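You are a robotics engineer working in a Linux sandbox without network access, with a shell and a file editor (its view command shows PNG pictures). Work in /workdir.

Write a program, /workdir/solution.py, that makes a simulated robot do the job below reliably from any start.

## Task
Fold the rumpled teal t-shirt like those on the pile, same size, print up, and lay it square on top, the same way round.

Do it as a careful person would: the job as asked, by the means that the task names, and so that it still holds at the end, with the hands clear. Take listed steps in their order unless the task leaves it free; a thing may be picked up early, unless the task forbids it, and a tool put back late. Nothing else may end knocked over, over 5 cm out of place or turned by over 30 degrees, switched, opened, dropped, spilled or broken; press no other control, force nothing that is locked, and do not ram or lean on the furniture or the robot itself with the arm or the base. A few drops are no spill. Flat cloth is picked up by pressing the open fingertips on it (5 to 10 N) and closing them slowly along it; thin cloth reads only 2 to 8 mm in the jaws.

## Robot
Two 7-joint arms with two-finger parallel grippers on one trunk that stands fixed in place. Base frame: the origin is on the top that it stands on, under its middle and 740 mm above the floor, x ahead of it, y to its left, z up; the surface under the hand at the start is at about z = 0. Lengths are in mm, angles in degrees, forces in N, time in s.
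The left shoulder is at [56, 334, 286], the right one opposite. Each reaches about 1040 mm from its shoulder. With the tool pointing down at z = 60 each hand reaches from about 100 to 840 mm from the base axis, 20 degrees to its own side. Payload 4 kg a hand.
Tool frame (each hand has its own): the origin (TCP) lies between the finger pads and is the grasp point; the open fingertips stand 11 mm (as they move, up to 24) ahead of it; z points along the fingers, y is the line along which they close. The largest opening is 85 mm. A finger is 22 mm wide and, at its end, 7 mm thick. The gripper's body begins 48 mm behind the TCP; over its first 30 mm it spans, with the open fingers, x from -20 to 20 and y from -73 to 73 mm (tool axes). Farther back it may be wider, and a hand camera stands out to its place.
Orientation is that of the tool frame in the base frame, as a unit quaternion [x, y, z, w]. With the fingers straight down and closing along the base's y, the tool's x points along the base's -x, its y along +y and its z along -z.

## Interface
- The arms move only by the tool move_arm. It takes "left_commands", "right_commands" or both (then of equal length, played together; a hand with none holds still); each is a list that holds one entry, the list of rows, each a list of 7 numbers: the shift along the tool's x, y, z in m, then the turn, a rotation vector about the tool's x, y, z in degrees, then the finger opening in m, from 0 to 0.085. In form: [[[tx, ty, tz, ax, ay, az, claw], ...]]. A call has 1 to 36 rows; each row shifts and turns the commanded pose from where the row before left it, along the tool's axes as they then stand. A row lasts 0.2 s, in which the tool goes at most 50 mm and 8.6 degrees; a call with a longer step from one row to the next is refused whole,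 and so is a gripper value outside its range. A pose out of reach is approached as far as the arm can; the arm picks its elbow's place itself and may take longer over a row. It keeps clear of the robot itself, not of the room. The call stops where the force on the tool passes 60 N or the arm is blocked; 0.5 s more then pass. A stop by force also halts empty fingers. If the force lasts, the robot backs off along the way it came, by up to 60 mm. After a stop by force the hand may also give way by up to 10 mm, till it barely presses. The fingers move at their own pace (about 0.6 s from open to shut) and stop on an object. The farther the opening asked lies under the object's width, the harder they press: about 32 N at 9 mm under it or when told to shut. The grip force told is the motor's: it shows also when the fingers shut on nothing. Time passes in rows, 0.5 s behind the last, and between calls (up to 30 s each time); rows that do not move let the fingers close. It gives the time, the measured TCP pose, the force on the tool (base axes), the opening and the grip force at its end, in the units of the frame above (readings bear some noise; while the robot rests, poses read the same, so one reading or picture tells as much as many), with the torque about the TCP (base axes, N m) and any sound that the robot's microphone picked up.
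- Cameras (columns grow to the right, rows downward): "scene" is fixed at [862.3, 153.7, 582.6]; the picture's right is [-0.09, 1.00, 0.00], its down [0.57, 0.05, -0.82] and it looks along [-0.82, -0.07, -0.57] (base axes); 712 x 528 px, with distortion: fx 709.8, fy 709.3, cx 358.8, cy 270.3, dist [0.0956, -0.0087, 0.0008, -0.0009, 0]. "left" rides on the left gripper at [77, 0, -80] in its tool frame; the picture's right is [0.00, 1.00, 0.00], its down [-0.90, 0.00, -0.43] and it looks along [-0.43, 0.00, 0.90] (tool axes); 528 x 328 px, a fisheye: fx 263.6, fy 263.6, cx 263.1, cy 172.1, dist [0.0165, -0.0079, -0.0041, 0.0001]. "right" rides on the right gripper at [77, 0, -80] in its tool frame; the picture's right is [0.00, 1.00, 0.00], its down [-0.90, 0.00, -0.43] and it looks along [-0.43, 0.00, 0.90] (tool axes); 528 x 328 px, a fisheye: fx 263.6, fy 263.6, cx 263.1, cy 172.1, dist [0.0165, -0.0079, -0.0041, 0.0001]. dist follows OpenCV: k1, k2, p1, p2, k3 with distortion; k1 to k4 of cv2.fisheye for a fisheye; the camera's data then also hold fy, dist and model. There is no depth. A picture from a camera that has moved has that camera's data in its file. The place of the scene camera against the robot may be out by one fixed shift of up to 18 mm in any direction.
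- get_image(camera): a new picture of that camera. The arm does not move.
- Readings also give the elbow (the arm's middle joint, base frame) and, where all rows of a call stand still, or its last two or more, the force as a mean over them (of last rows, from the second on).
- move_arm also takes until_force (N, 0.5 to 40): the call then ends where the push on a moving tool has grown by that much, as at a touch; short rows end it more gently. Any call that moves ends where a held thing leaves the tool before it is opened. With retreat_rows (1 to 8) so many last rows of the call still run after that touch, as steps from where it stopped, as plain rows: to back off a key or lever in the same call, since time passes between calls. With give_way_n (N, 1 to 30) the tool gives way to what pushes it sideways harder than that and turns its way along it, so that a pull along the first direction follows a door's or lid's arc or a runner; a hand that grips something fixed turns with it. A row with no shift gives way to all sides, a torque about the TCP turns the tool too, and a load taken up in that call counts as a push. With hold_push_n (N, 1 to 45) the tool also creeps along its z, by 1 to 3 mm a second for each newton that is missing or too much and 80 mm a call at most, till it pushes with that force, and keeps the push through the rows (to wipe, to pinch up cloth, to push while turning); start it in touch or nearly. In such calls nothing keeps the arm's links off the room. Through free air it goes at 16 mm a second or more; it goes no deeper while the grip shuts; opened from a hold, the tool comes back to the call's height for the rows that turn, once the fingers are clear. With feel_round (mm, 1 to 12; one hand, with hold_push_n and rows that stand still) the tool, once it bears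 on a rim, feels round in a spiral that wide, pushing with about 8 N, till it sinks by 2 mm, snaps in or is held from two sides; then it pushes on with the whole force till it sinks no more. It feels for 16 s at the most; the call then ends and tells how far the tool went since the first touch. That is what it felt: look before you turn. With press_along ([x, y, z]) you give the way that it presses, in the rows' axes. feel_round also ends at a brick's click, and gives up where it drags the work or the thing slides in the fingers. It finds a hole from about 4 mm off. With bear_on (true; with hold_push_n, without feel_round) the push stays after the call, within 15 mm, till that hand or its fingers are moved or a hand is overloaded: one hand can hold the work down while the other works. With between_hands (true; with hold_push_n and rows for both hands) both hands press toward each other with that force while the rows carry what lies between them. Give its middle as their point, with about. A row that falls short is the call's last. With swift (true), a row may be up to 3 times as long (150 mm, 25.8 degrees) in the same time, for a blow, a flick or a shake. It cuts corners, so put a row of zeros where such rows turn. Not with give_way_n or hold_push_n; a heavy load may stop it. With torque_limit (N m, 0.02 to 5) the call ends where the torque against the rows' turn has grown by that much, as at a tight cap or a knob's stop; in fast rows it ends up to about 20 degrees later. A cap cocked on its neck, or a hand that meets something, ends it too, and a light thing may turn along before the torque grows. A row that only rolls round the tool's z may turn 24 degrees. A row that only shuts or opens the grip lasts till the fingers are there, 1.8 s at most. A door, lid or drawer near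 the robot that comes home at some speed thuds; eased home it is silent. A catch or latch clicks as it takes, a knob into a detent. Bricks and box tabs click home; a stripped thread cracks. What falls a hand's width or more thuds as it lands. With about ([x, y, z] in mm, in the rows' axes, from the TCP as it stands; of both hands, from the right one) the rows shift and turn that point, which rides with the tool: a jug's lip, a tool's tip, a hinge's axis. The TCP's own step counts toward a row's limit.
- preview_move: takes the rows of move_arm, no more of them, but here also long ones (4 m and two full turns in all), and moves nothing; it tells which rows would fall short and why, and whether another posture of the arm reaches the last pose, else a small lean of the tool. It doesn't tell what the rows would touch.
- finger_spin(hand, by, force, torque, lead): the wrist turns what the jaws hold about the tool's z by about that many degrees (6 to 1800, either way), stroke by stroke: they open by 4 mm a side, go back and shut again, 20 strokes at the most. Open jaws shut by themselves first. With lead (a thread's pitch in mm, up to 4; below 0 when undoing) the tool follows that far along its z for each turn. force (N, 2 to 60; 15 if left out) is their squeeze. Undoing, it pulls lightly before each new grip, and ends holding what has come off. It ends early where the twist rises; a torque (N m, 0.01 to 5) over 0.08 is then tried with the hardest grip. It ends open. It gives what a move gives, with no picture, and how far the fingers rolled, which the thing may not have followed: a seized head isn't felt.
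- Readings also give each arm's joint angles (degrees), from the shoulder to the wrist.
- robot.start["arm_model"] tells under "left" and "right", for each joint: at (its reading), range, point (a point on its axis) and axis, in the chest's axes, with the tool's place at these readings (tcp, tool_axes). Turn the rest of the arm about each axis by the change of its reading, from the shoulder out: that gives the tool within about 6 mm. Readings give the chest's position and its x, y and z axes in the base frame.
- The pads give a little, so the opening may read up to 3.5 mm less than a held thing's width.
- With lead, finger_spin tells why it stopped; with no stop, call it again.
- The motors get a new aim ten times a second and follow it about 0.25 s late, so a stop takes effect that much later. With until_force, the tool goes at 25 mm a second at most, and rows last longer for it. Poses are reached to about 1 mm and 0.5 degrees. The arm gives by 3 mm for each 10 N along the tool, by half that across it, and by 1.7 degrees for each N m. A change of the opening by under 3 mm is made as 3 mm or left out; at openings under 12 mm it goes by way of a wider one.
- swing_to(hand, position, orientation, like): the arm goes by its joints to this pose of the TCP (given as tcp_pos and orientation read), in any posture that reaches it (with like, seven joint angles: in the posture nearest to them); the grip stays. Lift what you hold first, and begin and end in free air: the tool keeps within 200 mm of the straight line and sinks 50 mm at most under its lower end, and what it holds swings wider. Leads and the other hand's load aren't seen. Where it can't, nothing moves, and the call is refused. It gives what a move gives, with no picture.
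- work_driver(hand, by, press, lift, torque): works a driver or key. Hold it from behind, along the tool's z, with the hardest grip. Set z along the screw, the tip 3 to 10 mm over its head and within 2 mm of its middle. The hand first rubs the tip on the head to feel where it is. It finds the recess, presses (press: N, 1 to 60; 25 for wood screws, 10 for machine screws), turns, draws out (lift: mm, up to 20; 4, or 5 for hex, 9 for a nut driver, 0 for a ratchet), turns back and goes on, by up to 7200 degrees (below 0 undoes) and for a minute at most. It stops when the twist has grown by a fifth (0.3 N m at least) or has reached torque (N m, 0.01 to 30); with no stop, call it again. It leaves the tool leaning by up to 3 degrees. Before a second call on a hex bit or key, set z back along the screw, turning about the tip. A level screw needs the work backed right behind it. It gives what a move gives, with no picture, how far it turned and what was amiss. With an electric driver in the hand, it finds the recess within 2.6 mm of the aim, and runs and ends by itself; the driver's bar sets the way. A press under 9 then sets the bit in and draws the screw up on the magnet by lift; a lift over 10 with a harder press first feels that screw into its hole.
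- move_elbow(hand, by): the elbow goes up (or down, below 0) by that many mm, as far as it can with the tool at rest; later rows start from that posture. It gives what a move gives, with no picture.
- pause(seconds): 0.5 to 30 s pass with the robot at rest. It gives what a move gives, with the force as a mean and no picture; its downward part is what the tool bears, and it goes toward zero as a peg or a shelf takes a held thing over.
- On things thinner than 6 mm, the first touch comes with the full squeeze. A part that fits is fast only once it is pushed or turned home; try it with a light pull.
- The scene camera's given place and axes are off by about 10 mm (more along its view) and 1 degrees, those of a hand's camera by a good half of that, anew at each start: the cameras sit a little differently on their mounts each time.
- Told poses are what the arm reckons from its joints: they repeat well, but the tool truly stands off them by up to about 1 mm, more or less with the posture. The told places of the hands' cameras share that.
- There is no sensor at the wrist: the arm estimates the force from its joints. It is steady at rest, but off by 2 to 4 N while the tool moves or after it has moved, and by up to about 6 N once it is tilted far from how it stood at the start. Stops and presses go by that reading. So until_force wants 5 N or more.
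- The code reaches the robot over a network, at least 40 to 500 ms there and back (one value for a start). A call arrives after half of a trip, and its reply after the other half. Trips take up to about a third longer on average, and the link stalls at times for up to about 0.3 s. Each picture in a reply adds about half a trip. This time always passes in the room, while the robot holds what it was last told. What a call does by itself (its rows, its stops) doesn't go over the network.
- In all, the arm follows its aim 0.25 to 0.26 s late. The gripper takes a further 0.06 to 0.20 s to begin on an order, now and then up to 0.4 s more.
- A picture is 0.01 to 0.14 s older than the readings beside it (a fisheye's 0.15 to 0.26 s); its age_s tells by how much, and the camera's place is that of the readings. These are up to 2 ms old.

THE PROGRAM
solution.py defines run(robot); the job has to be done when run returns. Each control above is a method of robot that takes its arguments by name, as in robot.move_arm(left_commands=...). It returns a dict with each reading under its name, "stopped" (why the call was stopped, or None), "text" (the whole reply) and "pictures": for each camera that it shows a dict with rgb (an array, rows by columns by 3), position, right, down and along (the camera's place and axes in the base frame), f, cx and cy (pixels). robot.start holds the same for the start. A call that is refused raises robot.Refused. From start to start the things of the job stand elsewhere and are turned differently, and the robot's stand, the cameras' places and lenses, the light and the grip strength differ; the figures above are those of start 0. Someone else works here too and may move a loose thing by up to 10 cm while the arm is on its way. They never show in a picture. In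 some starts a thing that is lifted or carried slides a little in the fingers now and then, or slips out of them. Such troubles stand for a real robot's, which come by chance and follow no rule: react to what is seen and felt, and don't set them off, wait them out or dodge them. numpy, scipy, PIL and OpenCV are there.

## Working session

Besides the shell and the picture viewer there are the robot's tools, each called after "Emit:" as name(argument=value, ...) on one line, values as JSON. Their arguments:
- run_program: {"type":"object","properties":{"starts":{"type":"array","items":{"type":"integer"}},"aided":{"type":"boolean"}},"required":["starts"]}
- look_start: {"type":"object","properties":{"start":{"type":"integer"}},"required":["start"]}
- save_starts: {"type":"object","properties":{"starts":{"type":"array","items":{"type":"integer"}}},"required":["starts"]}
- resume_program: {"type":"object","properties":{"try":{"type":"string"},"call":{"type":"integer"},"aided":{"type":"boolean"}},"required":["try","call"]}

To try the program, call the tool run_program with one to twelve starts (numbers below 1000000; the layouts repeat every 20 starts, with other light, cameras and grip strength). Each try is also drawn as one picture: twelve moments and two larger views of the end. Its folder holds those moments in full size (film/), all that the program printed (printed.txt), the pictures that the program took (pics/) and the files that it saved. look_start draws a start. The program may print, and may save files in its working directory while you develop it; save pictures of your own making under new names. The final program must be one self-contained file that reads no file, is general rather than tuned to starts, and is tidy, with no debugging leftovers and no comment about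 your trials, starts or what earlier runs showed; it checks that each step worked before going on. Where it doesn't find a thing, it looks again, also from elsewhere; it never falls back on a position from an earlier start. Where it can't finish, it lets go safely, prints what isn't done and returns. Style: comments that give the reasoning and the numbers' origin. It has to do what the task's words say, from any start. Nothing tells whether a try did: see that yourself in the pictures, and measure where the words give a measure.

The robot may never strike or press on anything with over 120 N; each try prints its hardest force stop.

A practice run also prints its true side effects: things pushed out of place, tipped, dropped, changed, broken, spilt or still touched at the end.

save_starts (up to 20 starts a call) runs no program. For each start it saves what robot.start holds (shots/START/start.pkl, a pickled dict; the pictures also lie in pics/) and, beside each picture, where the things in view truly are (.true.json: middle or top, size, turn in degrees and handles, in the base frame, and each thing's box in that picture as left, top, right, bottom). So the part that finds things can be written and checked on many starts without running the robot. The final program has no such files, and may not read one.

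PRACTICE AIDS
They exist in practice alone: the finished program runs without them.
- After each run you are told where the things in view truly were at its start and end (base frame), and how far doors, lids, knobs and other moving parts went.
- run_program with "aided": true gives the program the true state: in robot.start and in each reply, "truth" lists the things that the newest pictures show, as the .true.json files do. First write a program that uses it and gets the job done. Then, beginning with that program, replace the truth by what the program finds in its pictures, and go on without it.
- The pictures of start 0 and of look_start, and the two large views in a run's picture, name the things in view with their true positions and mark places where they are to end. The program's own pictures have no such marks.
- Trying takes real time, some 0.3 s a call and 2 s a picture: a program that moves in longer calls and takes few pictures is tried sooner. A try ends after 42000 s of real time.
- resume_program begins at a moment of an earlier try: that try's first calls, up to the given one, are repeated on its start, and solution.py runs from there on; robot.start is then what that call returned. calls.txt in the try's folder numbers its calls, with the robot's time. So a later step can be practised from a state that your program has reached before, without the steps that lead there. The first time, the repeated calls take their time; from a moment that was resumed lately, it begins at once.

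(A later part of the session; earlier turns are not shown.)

```bash
cd /workdir; cat src/d_plan.py src/f_hands.py
```

```text
# ---------------------------------------------------------------- planning a move

# The hands come from this far above the cloth and leave to as far above it: a swing may sink by 50 mm.
HOVER = 160.0
# A tool's lean and twist are chosen at this many points: over the pinch, at it, on the way, at the release, over it.
KNOTS = 7


@dataclass
class Grip:
    """What one pair of fingertips is to do with the cloth."""
    way: np.ndarray      # their path, from the pinch to the release
    out: np.ndarray      # at each point of it, the bearing in which the held edge faces
    slack: float = 10.0  # by how many degrees the jaws may sit askew on that edge
    rest: int = 0        # the point at which hanging cloth is given time to stop swinging, if any
    gap: float = 32.0    # how far the jaws open; with 0 the fingertips only press on the cloth
    wipe: float = 24.0   # how far they stroke on after the release
    cant: float = 0.0    # degrees by which the outer fingertip stands lower than the inner one at the pinch
    wring: float = 60.0  # by how many degrees the jaws may roll on the way, which wrings the cloth in them

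    def onward(self):
        return at(unit((self.way[-1] - self.way[-2])[:2]), 0.0)

    def stations(self):
        """All that the middle of the jaws passes: over the pinch, open at it, the way, the end of the wipe, over that."""
        opened = self.way[0] + at(toward(self.out[0]), 0.0) * self.gap / 2
        wiped = self.way[-1] + self.onward() * (self.gap / 2 + self.wipe)
        return np.vstack([opened + UP * HOVER, opened, self.way, wiped, wiped + UP * HOVER])


class Plan:
    """How the hands lean and twist along their ways so that they keep all limits and are otherwise as
    upright and as square to the cloth as may be. turns: quarter turns from each edge's bearing to the camera."""

    def __init__(self, grips, turns, table):
        self.grips, self.turns, self.table = grips, turns, table
        count = len(next(iter(grips.values())).way)
        places = np.concatenate([[0, 1], np.linspace(1, KNOTS - 2, count), [KNOTS - 2, KNOTS - 1]])
        self.spread = excess(1 - np.abs(places[:, None] - np.arange(KNOTS)))
        size = len(grips) * KNOTS * 3
        probes = np.vstack([np.zeros(size), 0.05 * np.eye(size)])

        def slopes(x):
            r = self.misfits(x + probes)[0]
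            return (r[1:] - r[0]).T / 0.05

        fit = optimize.least_squares(lambda x: self.misfits(x[None])[0][0], np.zeros(size), slopes,
                                     x_scale=10.0, ftol=0.004, max_nfev=45)
        self.cost, self.fault = fit.cost, float(self.misfits(fit.x[None])[1].max())
        # The shut jaws' poses at all stations, and at those of the way alone.
        self.poses = {h: [Pose(*pose, 0.0) for pose in zip(p[0], heading[0], lean[0])]
                      for h, _, _, p, heading, lean, _ in self.tools(fit.x[None])}
        self.ways = {h: poses[2:-2] for h, poses in self.poses.items()}

    def tools(self, x):
        for h, knots in zip(self.grips, np.moveaxis(x.reshape(len(x), -1, KNOTS, 3), 1, 0)):
            grip, values = self.grips[h], self.spread @ knots
            heading = np.pad(grip.out, 2, "edge") + 90 * self.turns[h] + values[..., 0]
            lean = values[..., 1:] - self.spread[:, :2].sum(1)[:, None] * toward(grip.out[0]) * grip.cant
            axes = tool_axes(heading, lean)
            yield h, grip, knots, tcp_for(grip.stations(), axes), heading, lean, axes

    def misfits(self, x):
        wishes, faults, postures = [], [], []
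        for h, grip, knots, p, heading, lean, axes in self.tools(x):
            postures.append(Posture(h, p, heading, axes))
            faults.append(postures[-1].faults(self.table).reshape(len(x), -1))
            # Both fingertips must reach the cloth at the pinch; a lean about the line between them does no harm up to 30 degrees.
            line = axes[:, 1, :, 1]
            cant = np.degrees(line[:, 2]) * np.sign(line[:, :2] @ toward(grip.out[0])) + grip.cant
            cant, nods = cant if grip.gap else cant / 7, np.degrees(axes[:, 1:-2:3, 2, 0])
            faults.append(excess(np.stack([3 * (np.abs(cant) - 4), 2 * (np.abs(nods[:, 0]) - 30), np.abs(knots[:, 1, 0]) - 2.5 * grip.slack,
                                           norm(knots[:, -2, 1:]) - 55], -1)))
            wishes += [knots[..., 0] / [60, grip.slack, 45, 45, 45, 2 * grip.slack, 60], cant[:, None] / 3, (nods - nods[:, :1]) / grip.wring,
                       (knots[..., 1:] / np.array([50, 20, 50, 50, 50, 22, 50])[:, None]).reshape(len(x), -1),
                       np.diff(knots, axis=1).reshape(len(x), -1) / 30]
        if len(postures) == 1:
            postures.append(PARKED[OTHER[h]].posture(OTHER[h]))
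        faults.append(postures[0].clash(postures[1]))
        faults = np.concatenate(faults, -1)
        return np.concatenate([faults / 2, *wishes], -1), faults


def awkwardness(hand, xy):
    """A quick guess at how hard it is for a hand to work at table height there, in mm."""
    own, mast, other = (norm(xy - place) for place in (FOOT[hand], np.zeros(2), FOOT[OTHER[hand]]))
    behind = excess(60 - xy[..., 0]) * np.where(SIDE[hand] * xy[..., 1] < 330, 1, 0.2)
    return excess(290 - own) + excess(own - 700) + 2 * excess(150 - mast) + 2 * excess(170 - other) + 2 * behind


def pair_awkwardness(a, b):
    """The same for the left hand at a and the right hand at b: the arms should not cross."""
    crossed = excess(wrap(np.abs(wrap(bearing(a - b) - 90))) - 100) * 5
    return awkwardness("left", a) + awkwardness("right", b) + crossed


def plan_moves(choices, table, tolerance=4.0):
    """The sound plans for the choices, each a grip for one hand or both, best first.
    A fault of up to tolerance, in mm or degrees, is left to the margins of the limits."""
    plans = []
    for grips in choices:
        ways = {h: grip.way[:, :2] for h, grip in grips.items()}
        low = np.all([grip.way[:, 2] < 150 for grip in grips.values()], 0)
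        guess = pair_awkwardness(ways["left"], ways["right"]) if len(grips) == 2 else awkwardness(*next(iter(ways.items())))
        if guess[low].max() > 400 or any(h in ways and norm(ways[h][0] - spot) < 20 for h, spot in table.shunned):
            continue
        options = []
        for h, grip in grips.items():
            roll = grip.out - bearing(ways[h] - FOOT[h])
            options.append([k for k in range(-9, 10, 2) if abs(roll[0] + 90 * k) < 160 + 2.5 * grip.slack
                            and np.abs(roll + 90 * k).max() < 230])
        plans += [Plan(grips, dict(zip(grips, turns)), table) for turns in itertools.product(*options)]
    return sorted((plan for plan in plans if plan.fault < tolerance), key=lambda plan: plan.cost)


def either_hand(grips):
    return [dict(zip(hands, grips)) for hands in itertools.permutations(HANDS, len(grips))]


# ---------------------------------------------------------------- looking and handling

class Worker:
    """The robot with its eyes and hands, and what it knows of the table."""

    def __init__(self, robot):
        self.robot, self.arms = robot, Arms(robot)
        self.mounts = {h: np.zeros(6) for h in HANDS}
        self.table = None
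        # Where the fingers last let go of the cloth, and how many pinches in a row have come up empty.
        self.released, self.misses = np.zeros((0, 2)), 0

    def photos(self, poses):
        # The last rows stand still, as a fisheye's picture is up to 0.26 s old.
        self.arms.play({h: [pose, pose] for h, pose in poses.items()})
        return [View(h, self.robot.get_image(camera=h)["pictures"][h], self.mounts[h]) for h in poses]

    def look(self, target, height=600.0):
        """Four views of the target, so that fingers and arms hide no part of it in all of them."""
        views = []
        for poses in (viewpoints(target, self.table, height), viewpoints(target, self.table, height - 40, turn=45.0, apart=130.0)):
            if self.arms.swing(poses):
                views += self.photos(poses)
        if not views:
            raise Trouble("the cameras can't be brought over the table")
        return views

    def ready(self, plan):
        """Go to where the plan begins. False if the arms can't get there, or can't follow it from there."""
        return (self.arms.swing({**PARKED, **{h: way[0] for h, way in plan.poses.items()}})
                and self.arms.can_play({h: way[1:] for h, way in plan.poses.items()}))

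    def handle(self, plan, pin=False, turn_back=False, least=0.8):
        """Pinch the cloth, take it along the plan's ways, and let go of it. least: what the jaws must then read;
        empty they read 0, with a single fold of this cloth about 2 mm. If it slips from one hand,
        the other lays it down all the same, or with turn_back where it came from."""
        arms, ways = self.arms, plan.ways
        self.pinch(plan, least)
        self.released = np.array([grip.way[-1, :2] for grip in plan.grips.values()])
        grip = next(iter(plan.grips.values()))
        reached, last = 0, len(grip.way) - 1
        for stop in ([grip.rest] if grip.rest else []) + [last]:
            done = arms.play({h: way[reached + 1:stop + 1] for h, way in ways.items()})
            if not done or min(map(arms.width, ways)) < 0.8:
                reached = min(range(reached, stop + 1), key=lambda k: sum(norm(way[k].p - arms.aim[h].p) for h, way in ways.items()))
                if max(map(arms.width, ways)) > 0.8:
                    rest = range(reached, 0, -1) if turn_back else range(min(reached + 1, last), last + 1)
                    arms.play({h: [way[k] for k in rest or [1]] for h, way in ways.items()})
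                self.drop(ways)
                raise Trouble("the cloth slipped on the way" if done or arms.now["stopped"] else "an arm fell short on the way")
            reached = stop
        self.let_go(plan, pin)

    def drop(self, hands):
        """Open the jaws where they are, and rise."""
        aim = self.arms.aim
        self.arms.play({h: [aim[h].moved(0, 40.0), aim[h].moved(UP * excess(HOVER + 25 - aim[h].p[2]), 40.0)] for h in hands})

    def retire(self):
        """Let go of whatever is held, and take the hands away from the work."""
        try:
            self.drop(HANDS)
            self.arms.swing(PARKED)
        except (Trouble, self.robot.Refused) as trouble:
            print("The hands are not parked:", trouble)

    def shun(self, plan, hands):
        self.table.shunned += [(h, plan.grips[h].way[0, :2]) for h in hands]

    def come_down(self, plan, ways):
        """Sink to 45 mm over the first of these poses, and then go through them, pressing on what is there."""
        if not (self.arms.play({h: [plan.poses[h][0].moved(0, way[0].gap), way[0].moved(UP * 45)] for h, way in ways.items()})
                and self.arms.play({h: [way[0].moved(UP * 10), *way] for h, way in ways.items()}, pressing=True)):
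            self.shun(plan, [h for h in ways if h + " hand" in self.arms.now["text"]] or ways)
            self.drop(ways)
            raise Missed("a hand did not get down to the cloth")

    def pinch(self, plan, least):
        # The inner finger stays where it is put down and pins the cloth, while the outer one sweeps the edge up to it.
        # Aiming 1 mm into the table presses with 5 to 8 N, as the arm gives by 3 mm for 10 N.
        depth, ways = 0.6 + 0.6 * min(self.misses, 2), {}
        for h, grip in plan.grips.items():
            gaps = grip.gap * np.array([1, 1, 0.8, 0.6, 0.4, 0.2, 0, 0, 0])
            ways[h] = [plan.ways[h][0].opened(gap, toward(grip.out[0])).moved(UP * (np.sin(np.radians(grip.cant)) * gap / 2 - depth)) for gap in gaps]
        self.misses += 1
        self.come_down(plan, ways)
        empty = [h for h in ways if self.arms.width(h) < least]
        if empty:
            self.shun(plan, empty if self.misses > 2 else [])
            self.drop(ways)
            raise Missed("a pinch came up short")
        self.misses = 0

    def let_go(self, plan, pin):
        """Open with the trailing finger at rest, so that the held edge unrolls forward, stroke it flat, and rise.
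        With pin, that finger first comes down on the cloth and keeps it from springing back."""
        arms, ways = self.arms, {}
        if pin:
            arms.touch_down(plan.ways, 16.0)
        for h, grip in plan.grips.items():
            on = grip.onward()
            opening = [arms.aim[h].opened(gap, on).moved(-on * lag) for gap, lag in [(12.0, 3), (grip.gap * 0.7, 2), (grip.gap, 0)]]
            stroke = [plan.ways[h][-1].opened(grip.gap, on).moved(on * s + UP * z) for s, z in [(0, 0), (grip.wipe, 0), (grip.wipe, 35)]]
            ways[h] = opening + stroke + [plan.poses[h][-1].moved(0, grip.gap)]
        if not arms.play(ways):
            self.drop(ways)

    def rub(self, plan):
        """Press the shut fingertips on the cloth, slide them along their ways, and rise."""
        self.come_down(plan, {h: [way[0]] * 2 for h, way in plan.ways.items()})
        self.arms.play({h: way[1:] + way[-1:] * 2 for h, way in plan.ways.items()}, pace=10.0, pressing=True)
        if not self.arms.play({h: [self.arms.aim[h].moved(UP * 30), poses[-1]] for h, poses in plan.poses.items()}):
            self.drop(plan.ways)
```

```bash
cd /workdir; cat src/g_ways.py src/h_sites.py
```

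```text
# ---------------------------------------------------------------- the ways of the fingertips

def fold_grips(picks, ends, height, **how):
    """An edge goes over on an arc that is flatter than a half circle, so that it doesn't pull on the fold."""
    angle, grips = np.linspace(0, np.pi, 11), []
    for pick, end in zip(picks, ends):
        xy = pick + (end - pick) * ((1 - np.cos(angle)) / 2)[:, None]
        z = 0.375 * norm(end - pick) * np.sin(angle) + height * np.minimum(1, angle / 1.2)
        grips.append(Grip(at(xy, z), np.full(len(angle), bearing(pick - end)), **how))
    return either_hand(grips)


def rub_grips(starts, ends, heights):
    """Shut fingertips slide in straight lines. How deep they aim sets how hard they press."""
    out = np.full(5, bearing(starts[0] - starts[1]))
    return either_hand([Grip(at(np.linspace(start, end, 5), z), out + 90, 45.0, gap=0.0, wipe=0.0) for start, end, z in zip(starts, ends, heights)])


def clear_of_columns(xy):
    """The nearest place where an arm can hold its hand high: not over its own column."""
    for foot in FOOT.values():
        xy = xy + unit(xy - foot) * excess(300 - norm(xy - foot))
    return xy


def lay_grips(bites, middle, ends, travel, hang, drag, base=0.0, floor=0.0, height=10.0, slack=15.0, **how):
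    """Peel the cloth off the table till it hangs free, and lay it down again while travelling on, so that it
    trails out flat behind the hands. bites: (place, bearing of the edge); middle: of the cloth as it lies;
    ends: where the fingertips let go; hang: the cloth's length below them; drag: how far its end is to slide;
    base and floor: the levels from which it is taken and on which it is laid."""
    picks, ends, way = np.array([bite[0] for bite in bites]), np.array(ends), toward(travel)
    first, last = picks.mean(0), ends.mean(0)
    # A hand that ends farther on has more cloth under it, and rides higher by as much.
    lead = (ends - last) @ way
    top, start = hang + max(base, floor) + 25, last - way * (hang + drag)
    peak = first + unit(middle - first) * min(norm(middle - first), 0.5 * hang)
    peak = clear_of_columns(peak + unit(start - peak) * min(norm(start - peak), 40))
    peel = np.array([(0, 0, 0), (0.15, 0.28, 0), (0.45, 0.58, 0.1), (0.8, 0.85, 0.3), (1, 1, 0.5)])
    # The cloth is paid out straight down as the hands go on.
    down = np.array([(0.08, 0.9), (0.3, 0.72), (0.55, 0.5), (0.78, 0.28), (0.93, 0.12), (1, 0)])
    across = clear_of_columns(np.maximum((peak + start) / 2, (220, -np.inf)))
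    centre = np.vstack([at(first + (peak - first) * peel[:, :1], base + (top - base) * peel[:, 1]), at([across, start], top),
                        at(start + (last - start) * down[:, :1], floor + height + (hang - height) * down[:, 1])])
    turned = np.concatenate([peel[:, 2], [0.8], np.ones(7)])
    raised = np.concatenate([peel[:, 1], np.ones(8)])
    landed = np.concatenate([np.zeros(7), np.pi / 2 * down[:, 0] ** 2])
    tilt = at(np.sin(landed)[:, None] * way, np.cos(landed) * raised)
    choices = []
    for hands in itertools.permutations(HANDS, len(bites)):
        if len(bites) == 1:
            turn, half, line = wrap(travel - bites[0][1], 180) * turned, np.zeros(len(turned)), 0.0
        else:
            # The line from the right hand to the left one turns the way round on which the arms don't cross.
            before, after = (SIDE[hands[0]] * (pair[0] - pair[1]) for pair in (picks, ends - lead[:, None] * way))
            line = 90 + wrap(bearing(before) - 90)
            turn = (90 + wrap(bearing(after) - 90) - line) * turned
            half = (norm(before) + (norm(after) - norm(before)) * turned) / 2
        choices.append({h: Grip(centre + at(SIDE[h] * half[:, None] * toward(line + turn), 0.0) + ahead * tilt, out + turn, slack, rest=6, **how)
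                        for h, (_, out), ahead in zip(hands, bites, lead)})
    return choices


def mirror(point, a, b):
    across = left_of(unit(b - a))
    return point - 2 * ((point - a) @ across) * across


def strokes(cloth, ridge, across):
    """Ways to pull a ridge flat, best first: one hand pins the cloth on one side of it, and the other draws the edge on its far side
    outward. A pleat holds up to 40 mm of cloth; once it is out, the lighter finger slides."""
    outward = bearing(ridge - cloth.middle)
    options = []
    for way in across + np.array([0, 20, -20, 180, 200, 160]):
        ahead, behind = (cloth.run(ridge, s * toward(way)) - 22 for s in (1, -1))
        behind = min(behind, max(100, 220 - ahead))
        if ahead > 0 and behind > 20 and ahead + behind > 150:
            points = ridge + np.outer([ahead, -behind, ahead + 45, -behind], toward(way))
            # Strokes that fan out from the middle gather no cloth between them.
            options.append((ahead + abs(wrap(way - across, 180)) + abs(wrap(way - outward)), rub_grips(points[:2], points[2:], (0.5, -3.0))))
    return [choices for _, choices in sorted(options, key=lambda option: option[0])]


def slides(outline, place, site):
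    """Ways to draw a flat shape from one place to another by two spots on its leading side, best first."""
    points, normals = trace(outline, 20.0)
    spots = points - 28 * normals
    spots = spots[spatial.distance.cdist(spots, points).min(1) > 24]
    starts, ends = place.world(spots), site.world(spots)
    way = unit((ends - starts).mean(0))
    for fan in (0.7, 0.35, 1.5):
        pair = [np.argmax(starts @ (way + s * fan * left_of(way))) for s in (1, -1)]
        if norm(starts[pair[0]] - starts[pair[1]]) > 125:
            yield rub_grips(starts[pair], ends[pair], (0.5, 0.5))


class Pattern:
    """The folds that bring the flat shirt to the size of those on the pile, in the shirt's own frame."""
    # The two hands hold the strip this far from its middle, where the flaps are.
    SPREAD = np.array([67.0, -67.0])

    def __init__(self, pile):
        # The flaps ease outward while the shirt is carried, so the hem end is folded narrower, to hide under the chest.
        self.half_top, self.half_hem = pile.width / 2 + 1, pile.width / 2 - 8
        # Where along the shirt the hem comes to lie: the thick cross fold takes up 3 mm. It must stay short of the shoulders.
        self.hem = min(2 * (LENGTH - pile.length - 3), 398.0)
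        self.length = LENGTH - self.hem / 2 - 3

    def crease(self, side):
        return np.array([0, side * self.half_hem]), np.array([LENGTH, side * self.half_top])

    def outline(self, sides):
        """The outline with these sides folded in."""
        points = trace(OUTLINE, 4.0)[0]
        for side in sides:
            points = points[side * points[:, 1] < np.interp(points[:, 0], (0, LENGTH), (self.half_hem, self.half_top))]
        return points

    def side_picks(self, side):
        return (np.array([SLEEVE_TIP, HEM_CORNER]) + SIDE_INSETS) * (1, side)

    def side_fold(self, place, side, picks):
        return fold_grips(picks, [place.world(mirror(place.local(pick), *self.crease(side))) for pick in picks], 13.0)

    def hem_fold(self, place, edge=lambda across: 0.0):
        """edge: how far along the strip begins, at so many mm across it."""
        begins = np.array([edge(across) for across in self.SPREAD])
        # A hem that is merely askew pulls straight when it is lifted. Where a corner is turned in, the pinch
        # lies deeper in the cloth, and has to stop short by as much.
        line = np.linspace(-40, 40, 5)
        tucks = excess(begins - np.polyval(np.polyfit(line, [edge(across) for across in line], 1), self.SPREAD))
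        return fold_grips(place.world(np.column_stack([begins + INSET, self.SPREAD])),
                          place.world(np.column_stack([self.hem - INSET - tucks, self.SPREAD])), 22.0, gap=36.0, wipe=0.0)

    def packet(self, place):
        return Box(place.world((LENGTH - self.length / 2, 0)), place.heading, self.length, 2 * self.half_top, 20.0)

    def carry(self, packet, pile, misses=0):
        """The packet is taken by its fold, which leaves the collar uncreased. Trailed onto the pile from beyond its collar end,
        it comes to lie print up."""
        # The inner plies turn back short of the outer one. A deep pinch clamps them too, so that no flap opens while it hangs.
        inset = 38.0 + 7 * min(misses, 2)
        local, gap = np.column_stack([np.full(2, inset - packet.length / 2), self.SPREAD]), inset + 20
        # Bent the other way at the release, the fold ends some 8 mm nearer to the fingers than it began.
        ends = pile.world(local * (1, -1) - (8, 0))
        # The inner finger stands on 12 mm of cloth, and the outer one has to reach the table.
        return lay_grips([(pick, packet.heading + 180) for pick in packet.world(local)], packet.world((-packet.length / 4, 0)), ends,
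                         pile.heading + 180, hang=packet.length - inset, drag=50.0, floor=pile.top, height=20.0, slack=8.0,
                         gap=gap, wipe=0.0, cant=np.degrees(12.0 / gap), wring=14.0)


# ---------------------------------------------------------------- where to work

def rank_places(table, needs, pairs, curtain, surcharge, apart):
    """Places for a piece of work, best first. needs: (points, room wanted round them, overhang allowed);
    pairs: ways of two hands at table height; curtain: points over which the cloth hangs. All in the place's own frame.
    apart: by how many mm, or a third as many degrees, the places differ at least."""
    spots = table.grid.xy[::4, ::4].reshape(-1, 2)
    spots = spots[(table.room(spots) > 0) & (norm(spots) < 900)]
    found = []
    for heading in range(0, 360, 6):
        place = Place(spots[:, None], float(heading))
        # Room that is short counts much; more of it than is needed still counts a little.
        short = np.concatenate([room - table.room(place.world(points), overhang) for points, room, overhang in needs]
                               + [0.5 * (50 - table.from_robot[table.cells(place.world(curtain))])], -1)
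        cost = 6 * excess(short.max(-1)) + 2 * excess(short).sum(-1) + 0.5 * excess(short + 40).max(-1)
        cost += surcharge(place)
        keep = np.argsort(cost)[:250]
        place, cost = Place(spots[keep, None], float(heading)), cost[keep]
        for a, b in pairs:
            a, b = place.world(a), place.world(b)
            cost += np.minimum(pair_awkwardness(a, b).max(-1), pair_awkwardness(b, a).max(-1))
        found += [(c, Place(spot, float(heading))) for c, spot in zip(cost, spots[keep])]
    tried = []
    for cost, place in sorted(found, key=lambda entry: entry[0]):
        if not any(norm(place.origin - t.origin) < apart and abs(wrap(place.heading - t.heading)) < apart / 3 for t in tried):
            tried.append(place)
            yield cost, place


def fold_sites(table, pattern, done, surcharge, apart, laid_by=0):
    """Where the hands may reach all that is left to fold once these sides are done. laid_by: the side by which the shirt is brought there."""
    sides = [s for s in (1, -1) if s not in done]
    pairs = [[np.array([pick, mirror(pick, *pattern.crease(s))]) for pick in pattern.side_picks(s)] for s in sides]
    pairs.append([np.array([(along, across) for along in (INSET, pattern.hem / 2, pattern.hem)]) for across in pattern.SPREAD])
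    # The outer finger comes down beside each edge that is pinched, and must find the table there.
    beside = [(-15, across) for across in pattern.SPREAD]
    beside += [(corner + (0, 15)) * (1, s) for corner in (SLEEVE_TIP, HEM_CORNER) for s in sides]
    needs = [(trace(pattern.outline(done), 45.0)[0], 8, 20), (np.array([(80, 0), (195, 0), (310, 0)]), 100, 20), (np.array(beside), 15, 0)]
    curtain = np.array([(-30, 310), (100, 310), (230, 310), (360, 310)]) * (1, -laid_by)
    if laid_by:
        needs.append((np.array([SLEEVE_TIP + (-30, 45), SLEEVE_TIP + (-90, 20), HEM_CORNER + (-25, 50)]) * (1, -laid_by), 5, 100))

    def surcharges(place):
        # The packet turns over on its way to the pile; beyond that, the wrists can't turn it far.
        turn = 2 * excess(abs(wrap(place.heading - table.pile.heading - 180)) - 70)
        return surcharge(place) + turn + sum(weight * excess(1 - norm(place.origin[:, 0] - site.origin) / 120 - abs(wrap(place.heading - site.heading)) / 45)
                                             for site, weight in table.worn)
    return rank_places(table, needs, pairs, curtain if laid_by else curtain[1:3], surcharges, apart)


def site_cost(site, done, table, pattern):
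    """How hard the folds that are left and the carry would be for a shirt lying there; infinite if none of them can come next."""
    def cost(choices):
        return min((plan.cost for plan in plan_moves(choices, table)), default=np.inf)

    sides = [cost(pattern.side_fold(site, s, site.world(pattern.side_picks(s)))) for s in (1, -1) if s not in done]
    if sides and min(sides) == np.inf:
        return np.inf
    last = cost(pattern.hem_fold(site))
    if last < np.inf:
        last += cost(pattern.carry(pattern.packet(site), table.pile))
    # A later step that is out of reach takes one more slide.
    return np.minimum([*sides, last], 50.0).sum() if sides else last


def lanes(table, middle):
    """Where to draw the shirt out by one corner, which ends at the place's origin, so that both its ends can be pinched."""
    line = np.column_stack([np.arange(-500, 1, 50.0), np.zeros(11)])
    # It may come to lie 150 mm to either side, and slides off the table if much of it hangs over: the edge counts far more than the pile.
    needs = [(line[2:-1], 85, -55), (line[1:], 0, -110), (np.array([(10, 0), (-420, 0), (-500, 0)]), 50, 0), (np.array([(-560, 0)]), 20, 60)]
    return rank_places(table, needs, [(line[-1:], line[:3])], [(-560, 0)],
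                       lambda place: 0.03 * norm(place.world([(-580, 0)])[:, 0] - middle) + 0.1 * norm(place.world([(-250, 0)])[:, 0] - (350, 0)), 90.0)


def spreads(table, a, b):
    """Where to lay the shirt down by two far ends, so that either end can be pinched together with the far corner."""
    half = np.array([(15, 0), (15, 80), (15, 165), (15, 250), (-100, 230), (-200, 180), (-280, 130), (-290, 40)], float)
    needs = [(np.vstack([half, half * (1, -1)]), 15, 0), (np.array([(-120, -100), (-120, 0), (-120, 100)]), 100, 0),
             (np.array([(-330, -130), (-330, 0), (-330, 130)]), 5, 60)]
    pairs = [([(0, 220)], [(0, -220)])] + [([(0, 220 * s)], [(-260, 110 * s)]) for s in (1, -1)]
    return rank_places(table, needs, pairs, [(-330, -130), (-330, 0), (-330, 130)],
                       lambda place: 0.4 * abs(wrap(place.heading + 90 - bearing(a - b), 180)), 60.0)
```

```bash
cd /workdir; cat src/e_shirt.py src/e_sight.py
```

```text
# ---------------------------------------------------------------- the shirt's outline

# Half the outline of the shirt lying flat, in mm along it from the hem and across from its middle:
# hem corner, armpit, the cuff's two corners, shoulder, the collar's side, back of the neck.
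HALF_OUTLINE = np.array([(0, 0), (0, 155), (246, 157), (238, 197), (311, 250), (380, 135), (422, 53), (413, 0)], float)
OUTLINE = np.vstack([HALF_OUTLINE[:-1] * (1, -1), HALF_OUTLINE[:0:-1]])
HEM_CORNER, SLEEVE_TIP, LENGTH = HALF_OUTLINE[1], HALF_OUTLINE[4], 422.0
# The inner finger is set down this far inside an edge: enough for a firm hold, little enough to lie flat again.
INSET = 24.0
SIDE_INSETS = np.array([(-4, -INSET), (15, -INSET)])


def trace(polygon, step):
    """Evenly spaced points round a counter-clockwise polygon, and the outward direction at each."""
    loop = np.vstack([polygon, polygon[:1]])
    run = np.concatenate([[0], np.cumsum(norm(np.diff(loop, axis=0)))])

    def sample(shift):
        return np.stack([np.interp(np.arange(0, run[-1], step) + shift, run, c, period=run[-1]) for c in loop.T], -1)
    return sample(0), -left_of(unit(sample(10) - sample(-10)))


class Cloth:
    """The shirt as it is seen lying on the table."""

    def __init__(self, sight, mask):
        self.sight, self.grid, self.mask = sight, sight.grid, mask
        self.points, self.ink = self.grid.xy[mask], self.grid.xy[mask & sight.ink]
        self.middle, self.area = self.points.mean(0), len(self.points) * self.grid.step ** 2
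        border = max(cv2.findContours(mask.astype(np.uint8), cv2.RETR_EXTERNAL, cv2.CHAIN_APPROX_NONE)[0], key=len)
        border = self.grid.place(border[:, 0])
        border = ndimage.gaussian_filter1d(border[::-1], 1.5, axis=0, mode="wrap")
        self.edge, self.normal = trace(border, 3.0)
        # The border runs through the outermost cells' middles.
        self.edge += self.normal * self.grid.step / 2
        self.tree = spatial.cKDTree(np.column_stack([self.edge, 22 * self.normal]))

    def ends(self):
        """The two points of the outline that lie farthest apart."""
        apart = norm(self.edge[:, None] - self.edge)
        return self.edge[list(np.unravel_index(np.argmax(apart), apart.shape))]

    def outermost(self, way, near=None, within=60.0):
        """The outline's point that lies farthest in that direction, of those near a place."""
        edge = self.edge if near is None else self.edge[norm(self.edge - near) < max(within, norm(self.edge - near).min() + 10)]
        return edge[np.argmax(edge @ way)]

    def within(self, spot):
        """The nearest place where a finger is wholly on the cloth."""
        inner = self.grid.xy[grow(self.mask, -round(FINGER_HALF_WIDTH / self.grid.step))]
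        return inner[np.argmin(norm(inner - spot))] if len(inner) else spot

    def run(self, spot, way):
        """How far the cloth goes on from that spot in that direction."""
        steps = np.arange(0.0, 600, 2)
        return steps[np.argmin(self.grid.read(self.mask * 1.0, spot + steps[:, None] * way) > 0.5)]

    def bite(self, corner, misses):
        """Where to pinch that corner, farther in after pinches that came up empty, and the bearing in which it points."""
        inward = unit(self.points[norm(self.points - corner) < 45].mean(0) - corner)
        return self.within(corner + inward * (INSET + 8 * min(misses, 2))), float(bearing(-inward))

    def askew(self, facing):
        """By how many degrees the straight edge that faces about that way is turned off it."""
        off = wrap(bearing(self.normal) - facing)
        edge = self.edge[np.abs(off) < 25]
        if len(edge) < 20:
            return 45.0
        along, across = Place(self.middle, facing).local(edge).T
        return -np.degrees(np.arctan(np.polyfit(across, along, 1)[0]))

    def fit(self, outline):
        """Where a shape lies of which at least a part shows in the outline. Best first."""
        points, normals = trace(outline, 10.0)
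        centre, grid, guesses = points.mean(0), Grid.round(self.middle, 300, 10.0), []
        for heading in range(0, 360, 4):
            # Each pair of points that face the same way votes for a place.
            turn = Place(np.zeros(2), heading)
            i, j = np.nonzero(turn.world(normals) @ self.normal[::2].T > 0.97)
            votes = np.histogram2d(*grid.cell(self.edge[::2][j] - turn.world(points - centre)[i]).T, np.arange(61) - 0.5)[0]
            votes = ndimage.gaussian_filter(votes, 1.0)
            for cell in np.argwhere((votes == ndimage.maximum_filter(votes, 7)) & (votes > 0.7 * votes.max())):
                guesses.append((votes[tuple(cell)], Place(grid.place(cell) - turn.world(centre), heading)))
        chosen = []
        for _, guess in sorted(guesses, key=lambda guess: -guess[0]):
            if len(chosen) < 24 and not any(abs(wrap(guess.heading - c.heading)) < 9 and norm(guess.world(centre) - c.world(centre)) < 30
                                            for c in chosen):
                chosen.append(guess)
        return sorted((Fit(self, outline, guess) for guess in chosen), key=lambda fit: -fit.score)


class Fit:
    """A shape laid over the cloth's outline, starting from a guess, and how well it agrees."""

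    def __init__(self, cloth, outline, place):
        self.cloth = cloth
        points, normals = trace(outline, 6.0)
        for reach in (25, 20, 16, 13, 12, 12):
            here, facing = place.world(points), Place(np.zeros(2), place.heading).world(normals)
            apart, nearest = cloth.tree.query(np.column_stack([here, 22 * facing]))
            agrees = np.exp(-(apart / reach) ** 2)
            pivot = here.mean(0)
            slopes = np.column_stack([facing, dot(left_of(here - pivot), facing) / 200])
            weighted = slopes.T * agrees
            step = np.linalg.solve(weighted @ slopes + 0.5 * np.eye(3), weighted @ dot(cloth.edge[nearest] - here, facing))
            turn = np.degrees(step[2] / 200)
            place = Place(Place(pivot + step[:2], turn).world(place.origin - pivot), place.heading + turn)
        self.place = place
        inside = cloth.grid.paint(place.world(outline))
        cell = cloth.grid.step ** 2
        self.stray = (cloth.mask & ~grow(inside, round(10 / cloth.grid.step))).sum() * cell
        self.missing = (~cloth.mask & grow(inside, -round(10 / cloth.grid.step))).sum() * cell
        # The length of outline that agrees; cloth outside the shape counts against it.
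        self.score = 6.0 * agrees.sum() - self.stray / 40

    def corner(self, spot, facing, within=60.0):
        """The cloth's outermost point near that spot of the shape and in that direction, both in the shape's frame."""
        return self.place.local(self.cloth.outermost(Place(np.zeros(2), self.place.heading).world(facing), self.place.world(spot), within))

    def side_corners(self, side):
        return np.array([self.corner(SLEEVE_TIP * (1, side), (0.15, side), 90.0), self.corner(HEM_CORNER * (1, side), (-1, side))])

    def side_misfits(self, side):
        """How far the sleeve's tip and the hem's corner on that side are from where they belong."""
        return norm(self.side_corners(side) - np.array([SLEEVE_TIP, HEM_CORNER]) * (1, side))

    def side_picks(self, side):
        """Where to pinch those two."""
        return np.array([self.cloth.within(pick) for pick in self.place.world(self.side_corners(side) + SIDE_INSETS * (1, side))])

    def end(self, across, way):
        """How far along the cloth ends on that line, toward the collar (way 1) or the hem (-1)."""
        local = self.place.local(self.cloth.edge)
        return local[np.argmax(way * local[:, 0] - 10 * excess(np.abs(local[:, 1] - across) - 5)), 0]

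    def ridges(self):
        """How much of the flat shirt's body is lighter or darker than its surroundings by over 4 percent, as slopes
        are; the middle of the worst ridge; and the direction across that."""
        grid, bands = self.cloth.grid, []

        def blur(image, mm):
            return cv2.GaussianBlur(image * 1.0, (0, 0), mm / grid.step)

        for view in self.cloth.sight.views:
            rgb, shown = view.flatten(grid, 4.0)
            part = grow(is_cloth(rgb) & shown, -5) & self.cloth.mask
            fine, wide = (blur(np.log(rgb[..., 1] + 1) * part, mm) / (blur(part, mm) + 1e-6) for mm in (7, 30))
            bands.append(np.ma.array(fine - wide, mask=~part))
        band = np.ma.median(np.ma.stack(bands), 0).filled(0)
        # The sleeves' seams are dark too, and are left out.
        body = grid.paint(self.place.world([(15, -135), (230, -135), (260, -105), (385, -95), (385, 95), (260, 105), (230, 135), (15, 135)]))
        down, right = (slope * (body & grow(self.cloth.mask, -7)) for slope in np.gradient(band))
        # Squared as complex numbers, the slopes on a ridge's two flanks add up.
        grain = blur(right ** 2 - down ** 2, 30) + 2j * blur(right * down, 30)
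        worst = np.unravel_index(np.argmax(np.abs(grain)), grid.shape)
        return (np.abs(band) > 0.04)[body].sum() * grid.step ** 2, grid.xy[worst], np.degrees(np.angle(grain[worst])) / 2


# ---------------------------------------------------------------- what lies on the table

class Sight:
    """What several views agree on at the level z. A thing that stands higher covers different
    ground in each of them, so a cell is bare if any view shows wood there. hidden: a box to see past."""

    def __init__(self, views, grid, z, hidden=None):
        self.views, self.grid = views, grid
        self.wood, self.seen, teal = (np.zeros(grid.shape, bool) for _ in range(3))
        self.inks = []
        near = round(6 / grid.step)
        for view in views:
            rgb, shown = view.flatten(grid, z)
            if hidden is not None:
                block = np.vstack([at(hidden.corners(14), level) for level in (0.0, hidden.top + 4)])
                shadow = view.land(view.rays(block), z)
                shown &= ~grid.paint(shadow[spatial.ConvexHull(shadow).vertices])
            green, cloth = greenness(rgb), grow(grow(is_cloth(rgb) & shown, -1), 1)
            # The blurred border is cut half way between the two colours.
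            bare = shown & (green < -0.03) & grow(grow(view.is_wood(rgb), -1), near + 1)
            whole = ndimage.binary_fill_holes(grow(grow(cloth, 2 * near), -2 * near)) & ~bare
            ink = np.zeros(grid.shape, bool)
            if cloth.any():
                ink = grow(whole, -near) & (green < 0.5 * np.median(green[cloth])) & (rgb[..., 0] > 1.3 * np.median(rgb[cloth, 0]))
            self.wood |= bare
            self.seen |= bare | grow(whole, 1)
            teal |= whole
            self.inks.append(ink)
        self.cloth = ndimage.binary_fill_holes(grow(teal, 1) & ~self.wood)
        self.ink = np.any(self.inks, 0) & self.cloth

    def pieces(self, least):
        """The pieces of cloth that cover at least so many square mm, largest first."""
        return [piece for piece in patches(grow(grow(self.cloth, -1), 1)) if piece.sum() * self.grid.step ** 2 > least]


def box_round(points, top=0.0):
    middle, (a, b), angle = cv2.minAreaRect(points.astype(np.float32))
    return Box(np.array(middle), angle + 90 * (b > a), max(a, b), min(a, b), top)


def print_level(views, middle):
    """The height at which the views agree on the print round that place, and how well they do (0 to 1)."""
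    grid = Grid.round(middle, 170, 2.5)

    def agreement(z):
        inks = [ndimage.gaussian_filter(ink.astype(float), 1.0).ravel() for ink in Sight(views, grid, z).inks if ink.sum() > 150]
        if len(inks) < 2:
            return 0.0
        inks = unit(np.array(inks))
        return float((inks @ inks.T)[np.triu_indices(len(inks), 1)].mean())

    rough = max(np.arange(0.0, 150, 10), key=agreement)
    return max((agreement(z), z) for z in rough + np.arange(-8, 9, 2))[::-1]


def folded_shirt(views, middle, top=None):
    """How well the views agree on a print near that place, and the folded shirt that bears it; None if what is there isn't one."""
    top, agreement = print_level(views, middle) if top is None else (top, 1.0)
    # Its rounded edges reach out farthest some 10 mm below the top.
    sight = Sight(views, Grid.round(middle, 280, 1.5), top - 10)
    for piece in sorted(sight.pieces(15000), key=lambda piece: norm(sight.grid.xy[piece].mean(0) - middle))[:1]:
        points, ink = sight.grid.xy[piece], sight.grid.xy[piece & sight.ink]
        box = box_round(points, top)
        if len(ink) < 200 or len(points) * sight.grid.step ** 2 < 0.82 * box.length * box.width or box.distance(middle) > 20:
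            break
        # The print begins below the collar and runs on to the fold, so it lies off the middle, away from the collar.
        offset = box.local(ink.mean(0))
        if abs(offset[1]) > abs(offset[0]):
            box = replace(box, heading=box.heading + 90, length=box.width, width=box.length)
        return agreement, replace(box, heading=wrap(box.heading + 180 * (box.local(ink.mean(0))[0] > 0)))
    return agreement, None


class Table:
    """The table's top, and how much free room there is round each spot of it."""

    def __init__(self, views):
        self.grid = grid = Grid((-900, -1200), (1200, 1200), 4.0)
        sight = Sight(views, grid, 0.0)
        wood = patches(grow(grow(sight.wood, -2), 2))
        if not wood:
            raise Trouble("no table in sight")
        # The views show the top's rim too, which makes it look some 8 mm larger on every side.
        self.from_edge = -box_round(grid.xy[grow(wood[0], -1)]).distance(grid.xy) - 8
        self.pieces = [grid.xy[piece] for piece in sight.pieces(4000) if (self.from_edge[piece] > 0).mean() > 0.5]
        # Where no view shows wood or cloth, something stands.
        free = np.any([view.is_wood(rgb) & shown for view in views for rgb, shown in [view.flatten(grid)]], 0) | grow(sight.cloth, 5)
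        posts = np.min([norm(grid.xy - place) - radius for place, radius, *_ in POSTS], 0)
        fixtures = grow(grow(~free & (self.from_edge > 16) & (posts > 25), -1), 3)
        self.from_fixtures = ndimage.gaussian_filter(grid.depth(~fixtures).clip(-50, 400), 1.5)
        # Cloth and fingers give the fixtures a wide berth, as a light sign is soon knocked over.
        self.from_things = self.from_standing = np.minimum(self.from_fixtures - 30, posts)
        # Hanging cloth must not get between the columns or behind them.
        robot = [(-900, -385), (115, -385), (115, -260), (55, -100), (55, 100), (115, 260), (115, 385), (-900, 385)]
        self.from_robot = np.minimum(grid.depth(~grid.paint(robot)), self.from_fixtures)
        # shunned: the hands and spots at which a hand has failed to take hold; worn: sites that were used, and how much that counts against them.
        self.pile, self.shunned, self.worn = None, [], []

    def mark(self, pile):
        # The lower shirts stick out from under the top one by a finger's width.
        self.pile, self.from_things = pile, np.minimum(self.from_standing, pile.distance(self.grid.xy) - 12)

    def over_pile(self, points):
        return np.hypot(excess(self.pile.distance(points)), excess(points[..., 2] - self.pile.top))

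    def over_fixtures(self, points):
        # What stands on a shop's table is taken to be 10 cm tall.
        return np.hypot(excess(self.grid.read(self.from_fixtures, points[..., :2])), excess(points[..., 2] - 100))

    def cells(self, xy):
        cells = np.clip(np.rint(self.grid.cell(xy)).astype(int), 0, np.array(self.grid.shape[::-1]) - 1)
        return cells[..., 1], cells[..., 0]

    def room(self, xy, overhang=0.0):
        """How far xy is from the nearest thing in the way, or from the table's edge moved out by overhang."""
        cells = self.cells(xy)
        return np.minimum(self.from_things[cells], self.from_edge[cells] + overhang)


def viewpoints(target, table, height, turn=0.0, apart=170.0):
    """Poses in which both cameras look down at the target, one from each side, with the fingers out of its way."""
    offsets = np.stack(np.meshgrid(*[np.arange(-600, 601, 30.0)] * 2), -1).reshape(-1, 2)
    poses, first = {}, None
    for h in sorted(HANDS, key=lambda h: norm(target - FOOT[h])):
        heading = np.full(len(offsets), bearing(target - FOOT[h]) + SIDE[h] * turn)
        # The middle of the view that the fingers leave free is 15 degrees off the tool's axis, toward them.
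        lean = toward(heading) * (15 + np.degrees(np.arctan2(-dot(offsets, toward(heading)), height)))[:, None]
        axes = tool_axes(heading, lean)
        p = at(target + offsets, height) - axes @ np.array([77.0, 0.0, -80.0])
        posture = Posture(h, p, heading, axes)
        fault = posture.faults(table).sum(-1) + (0 if first is None else posture.clash(first))
        k = np.argmin(norm(offsets - (0, SIDE[h] * apart)) + 30 * fault)
        poses[h] = Pose(p[k], heading[k], lean[k], 85.0)
        first = poses[h].posture(h)
    return poses
```

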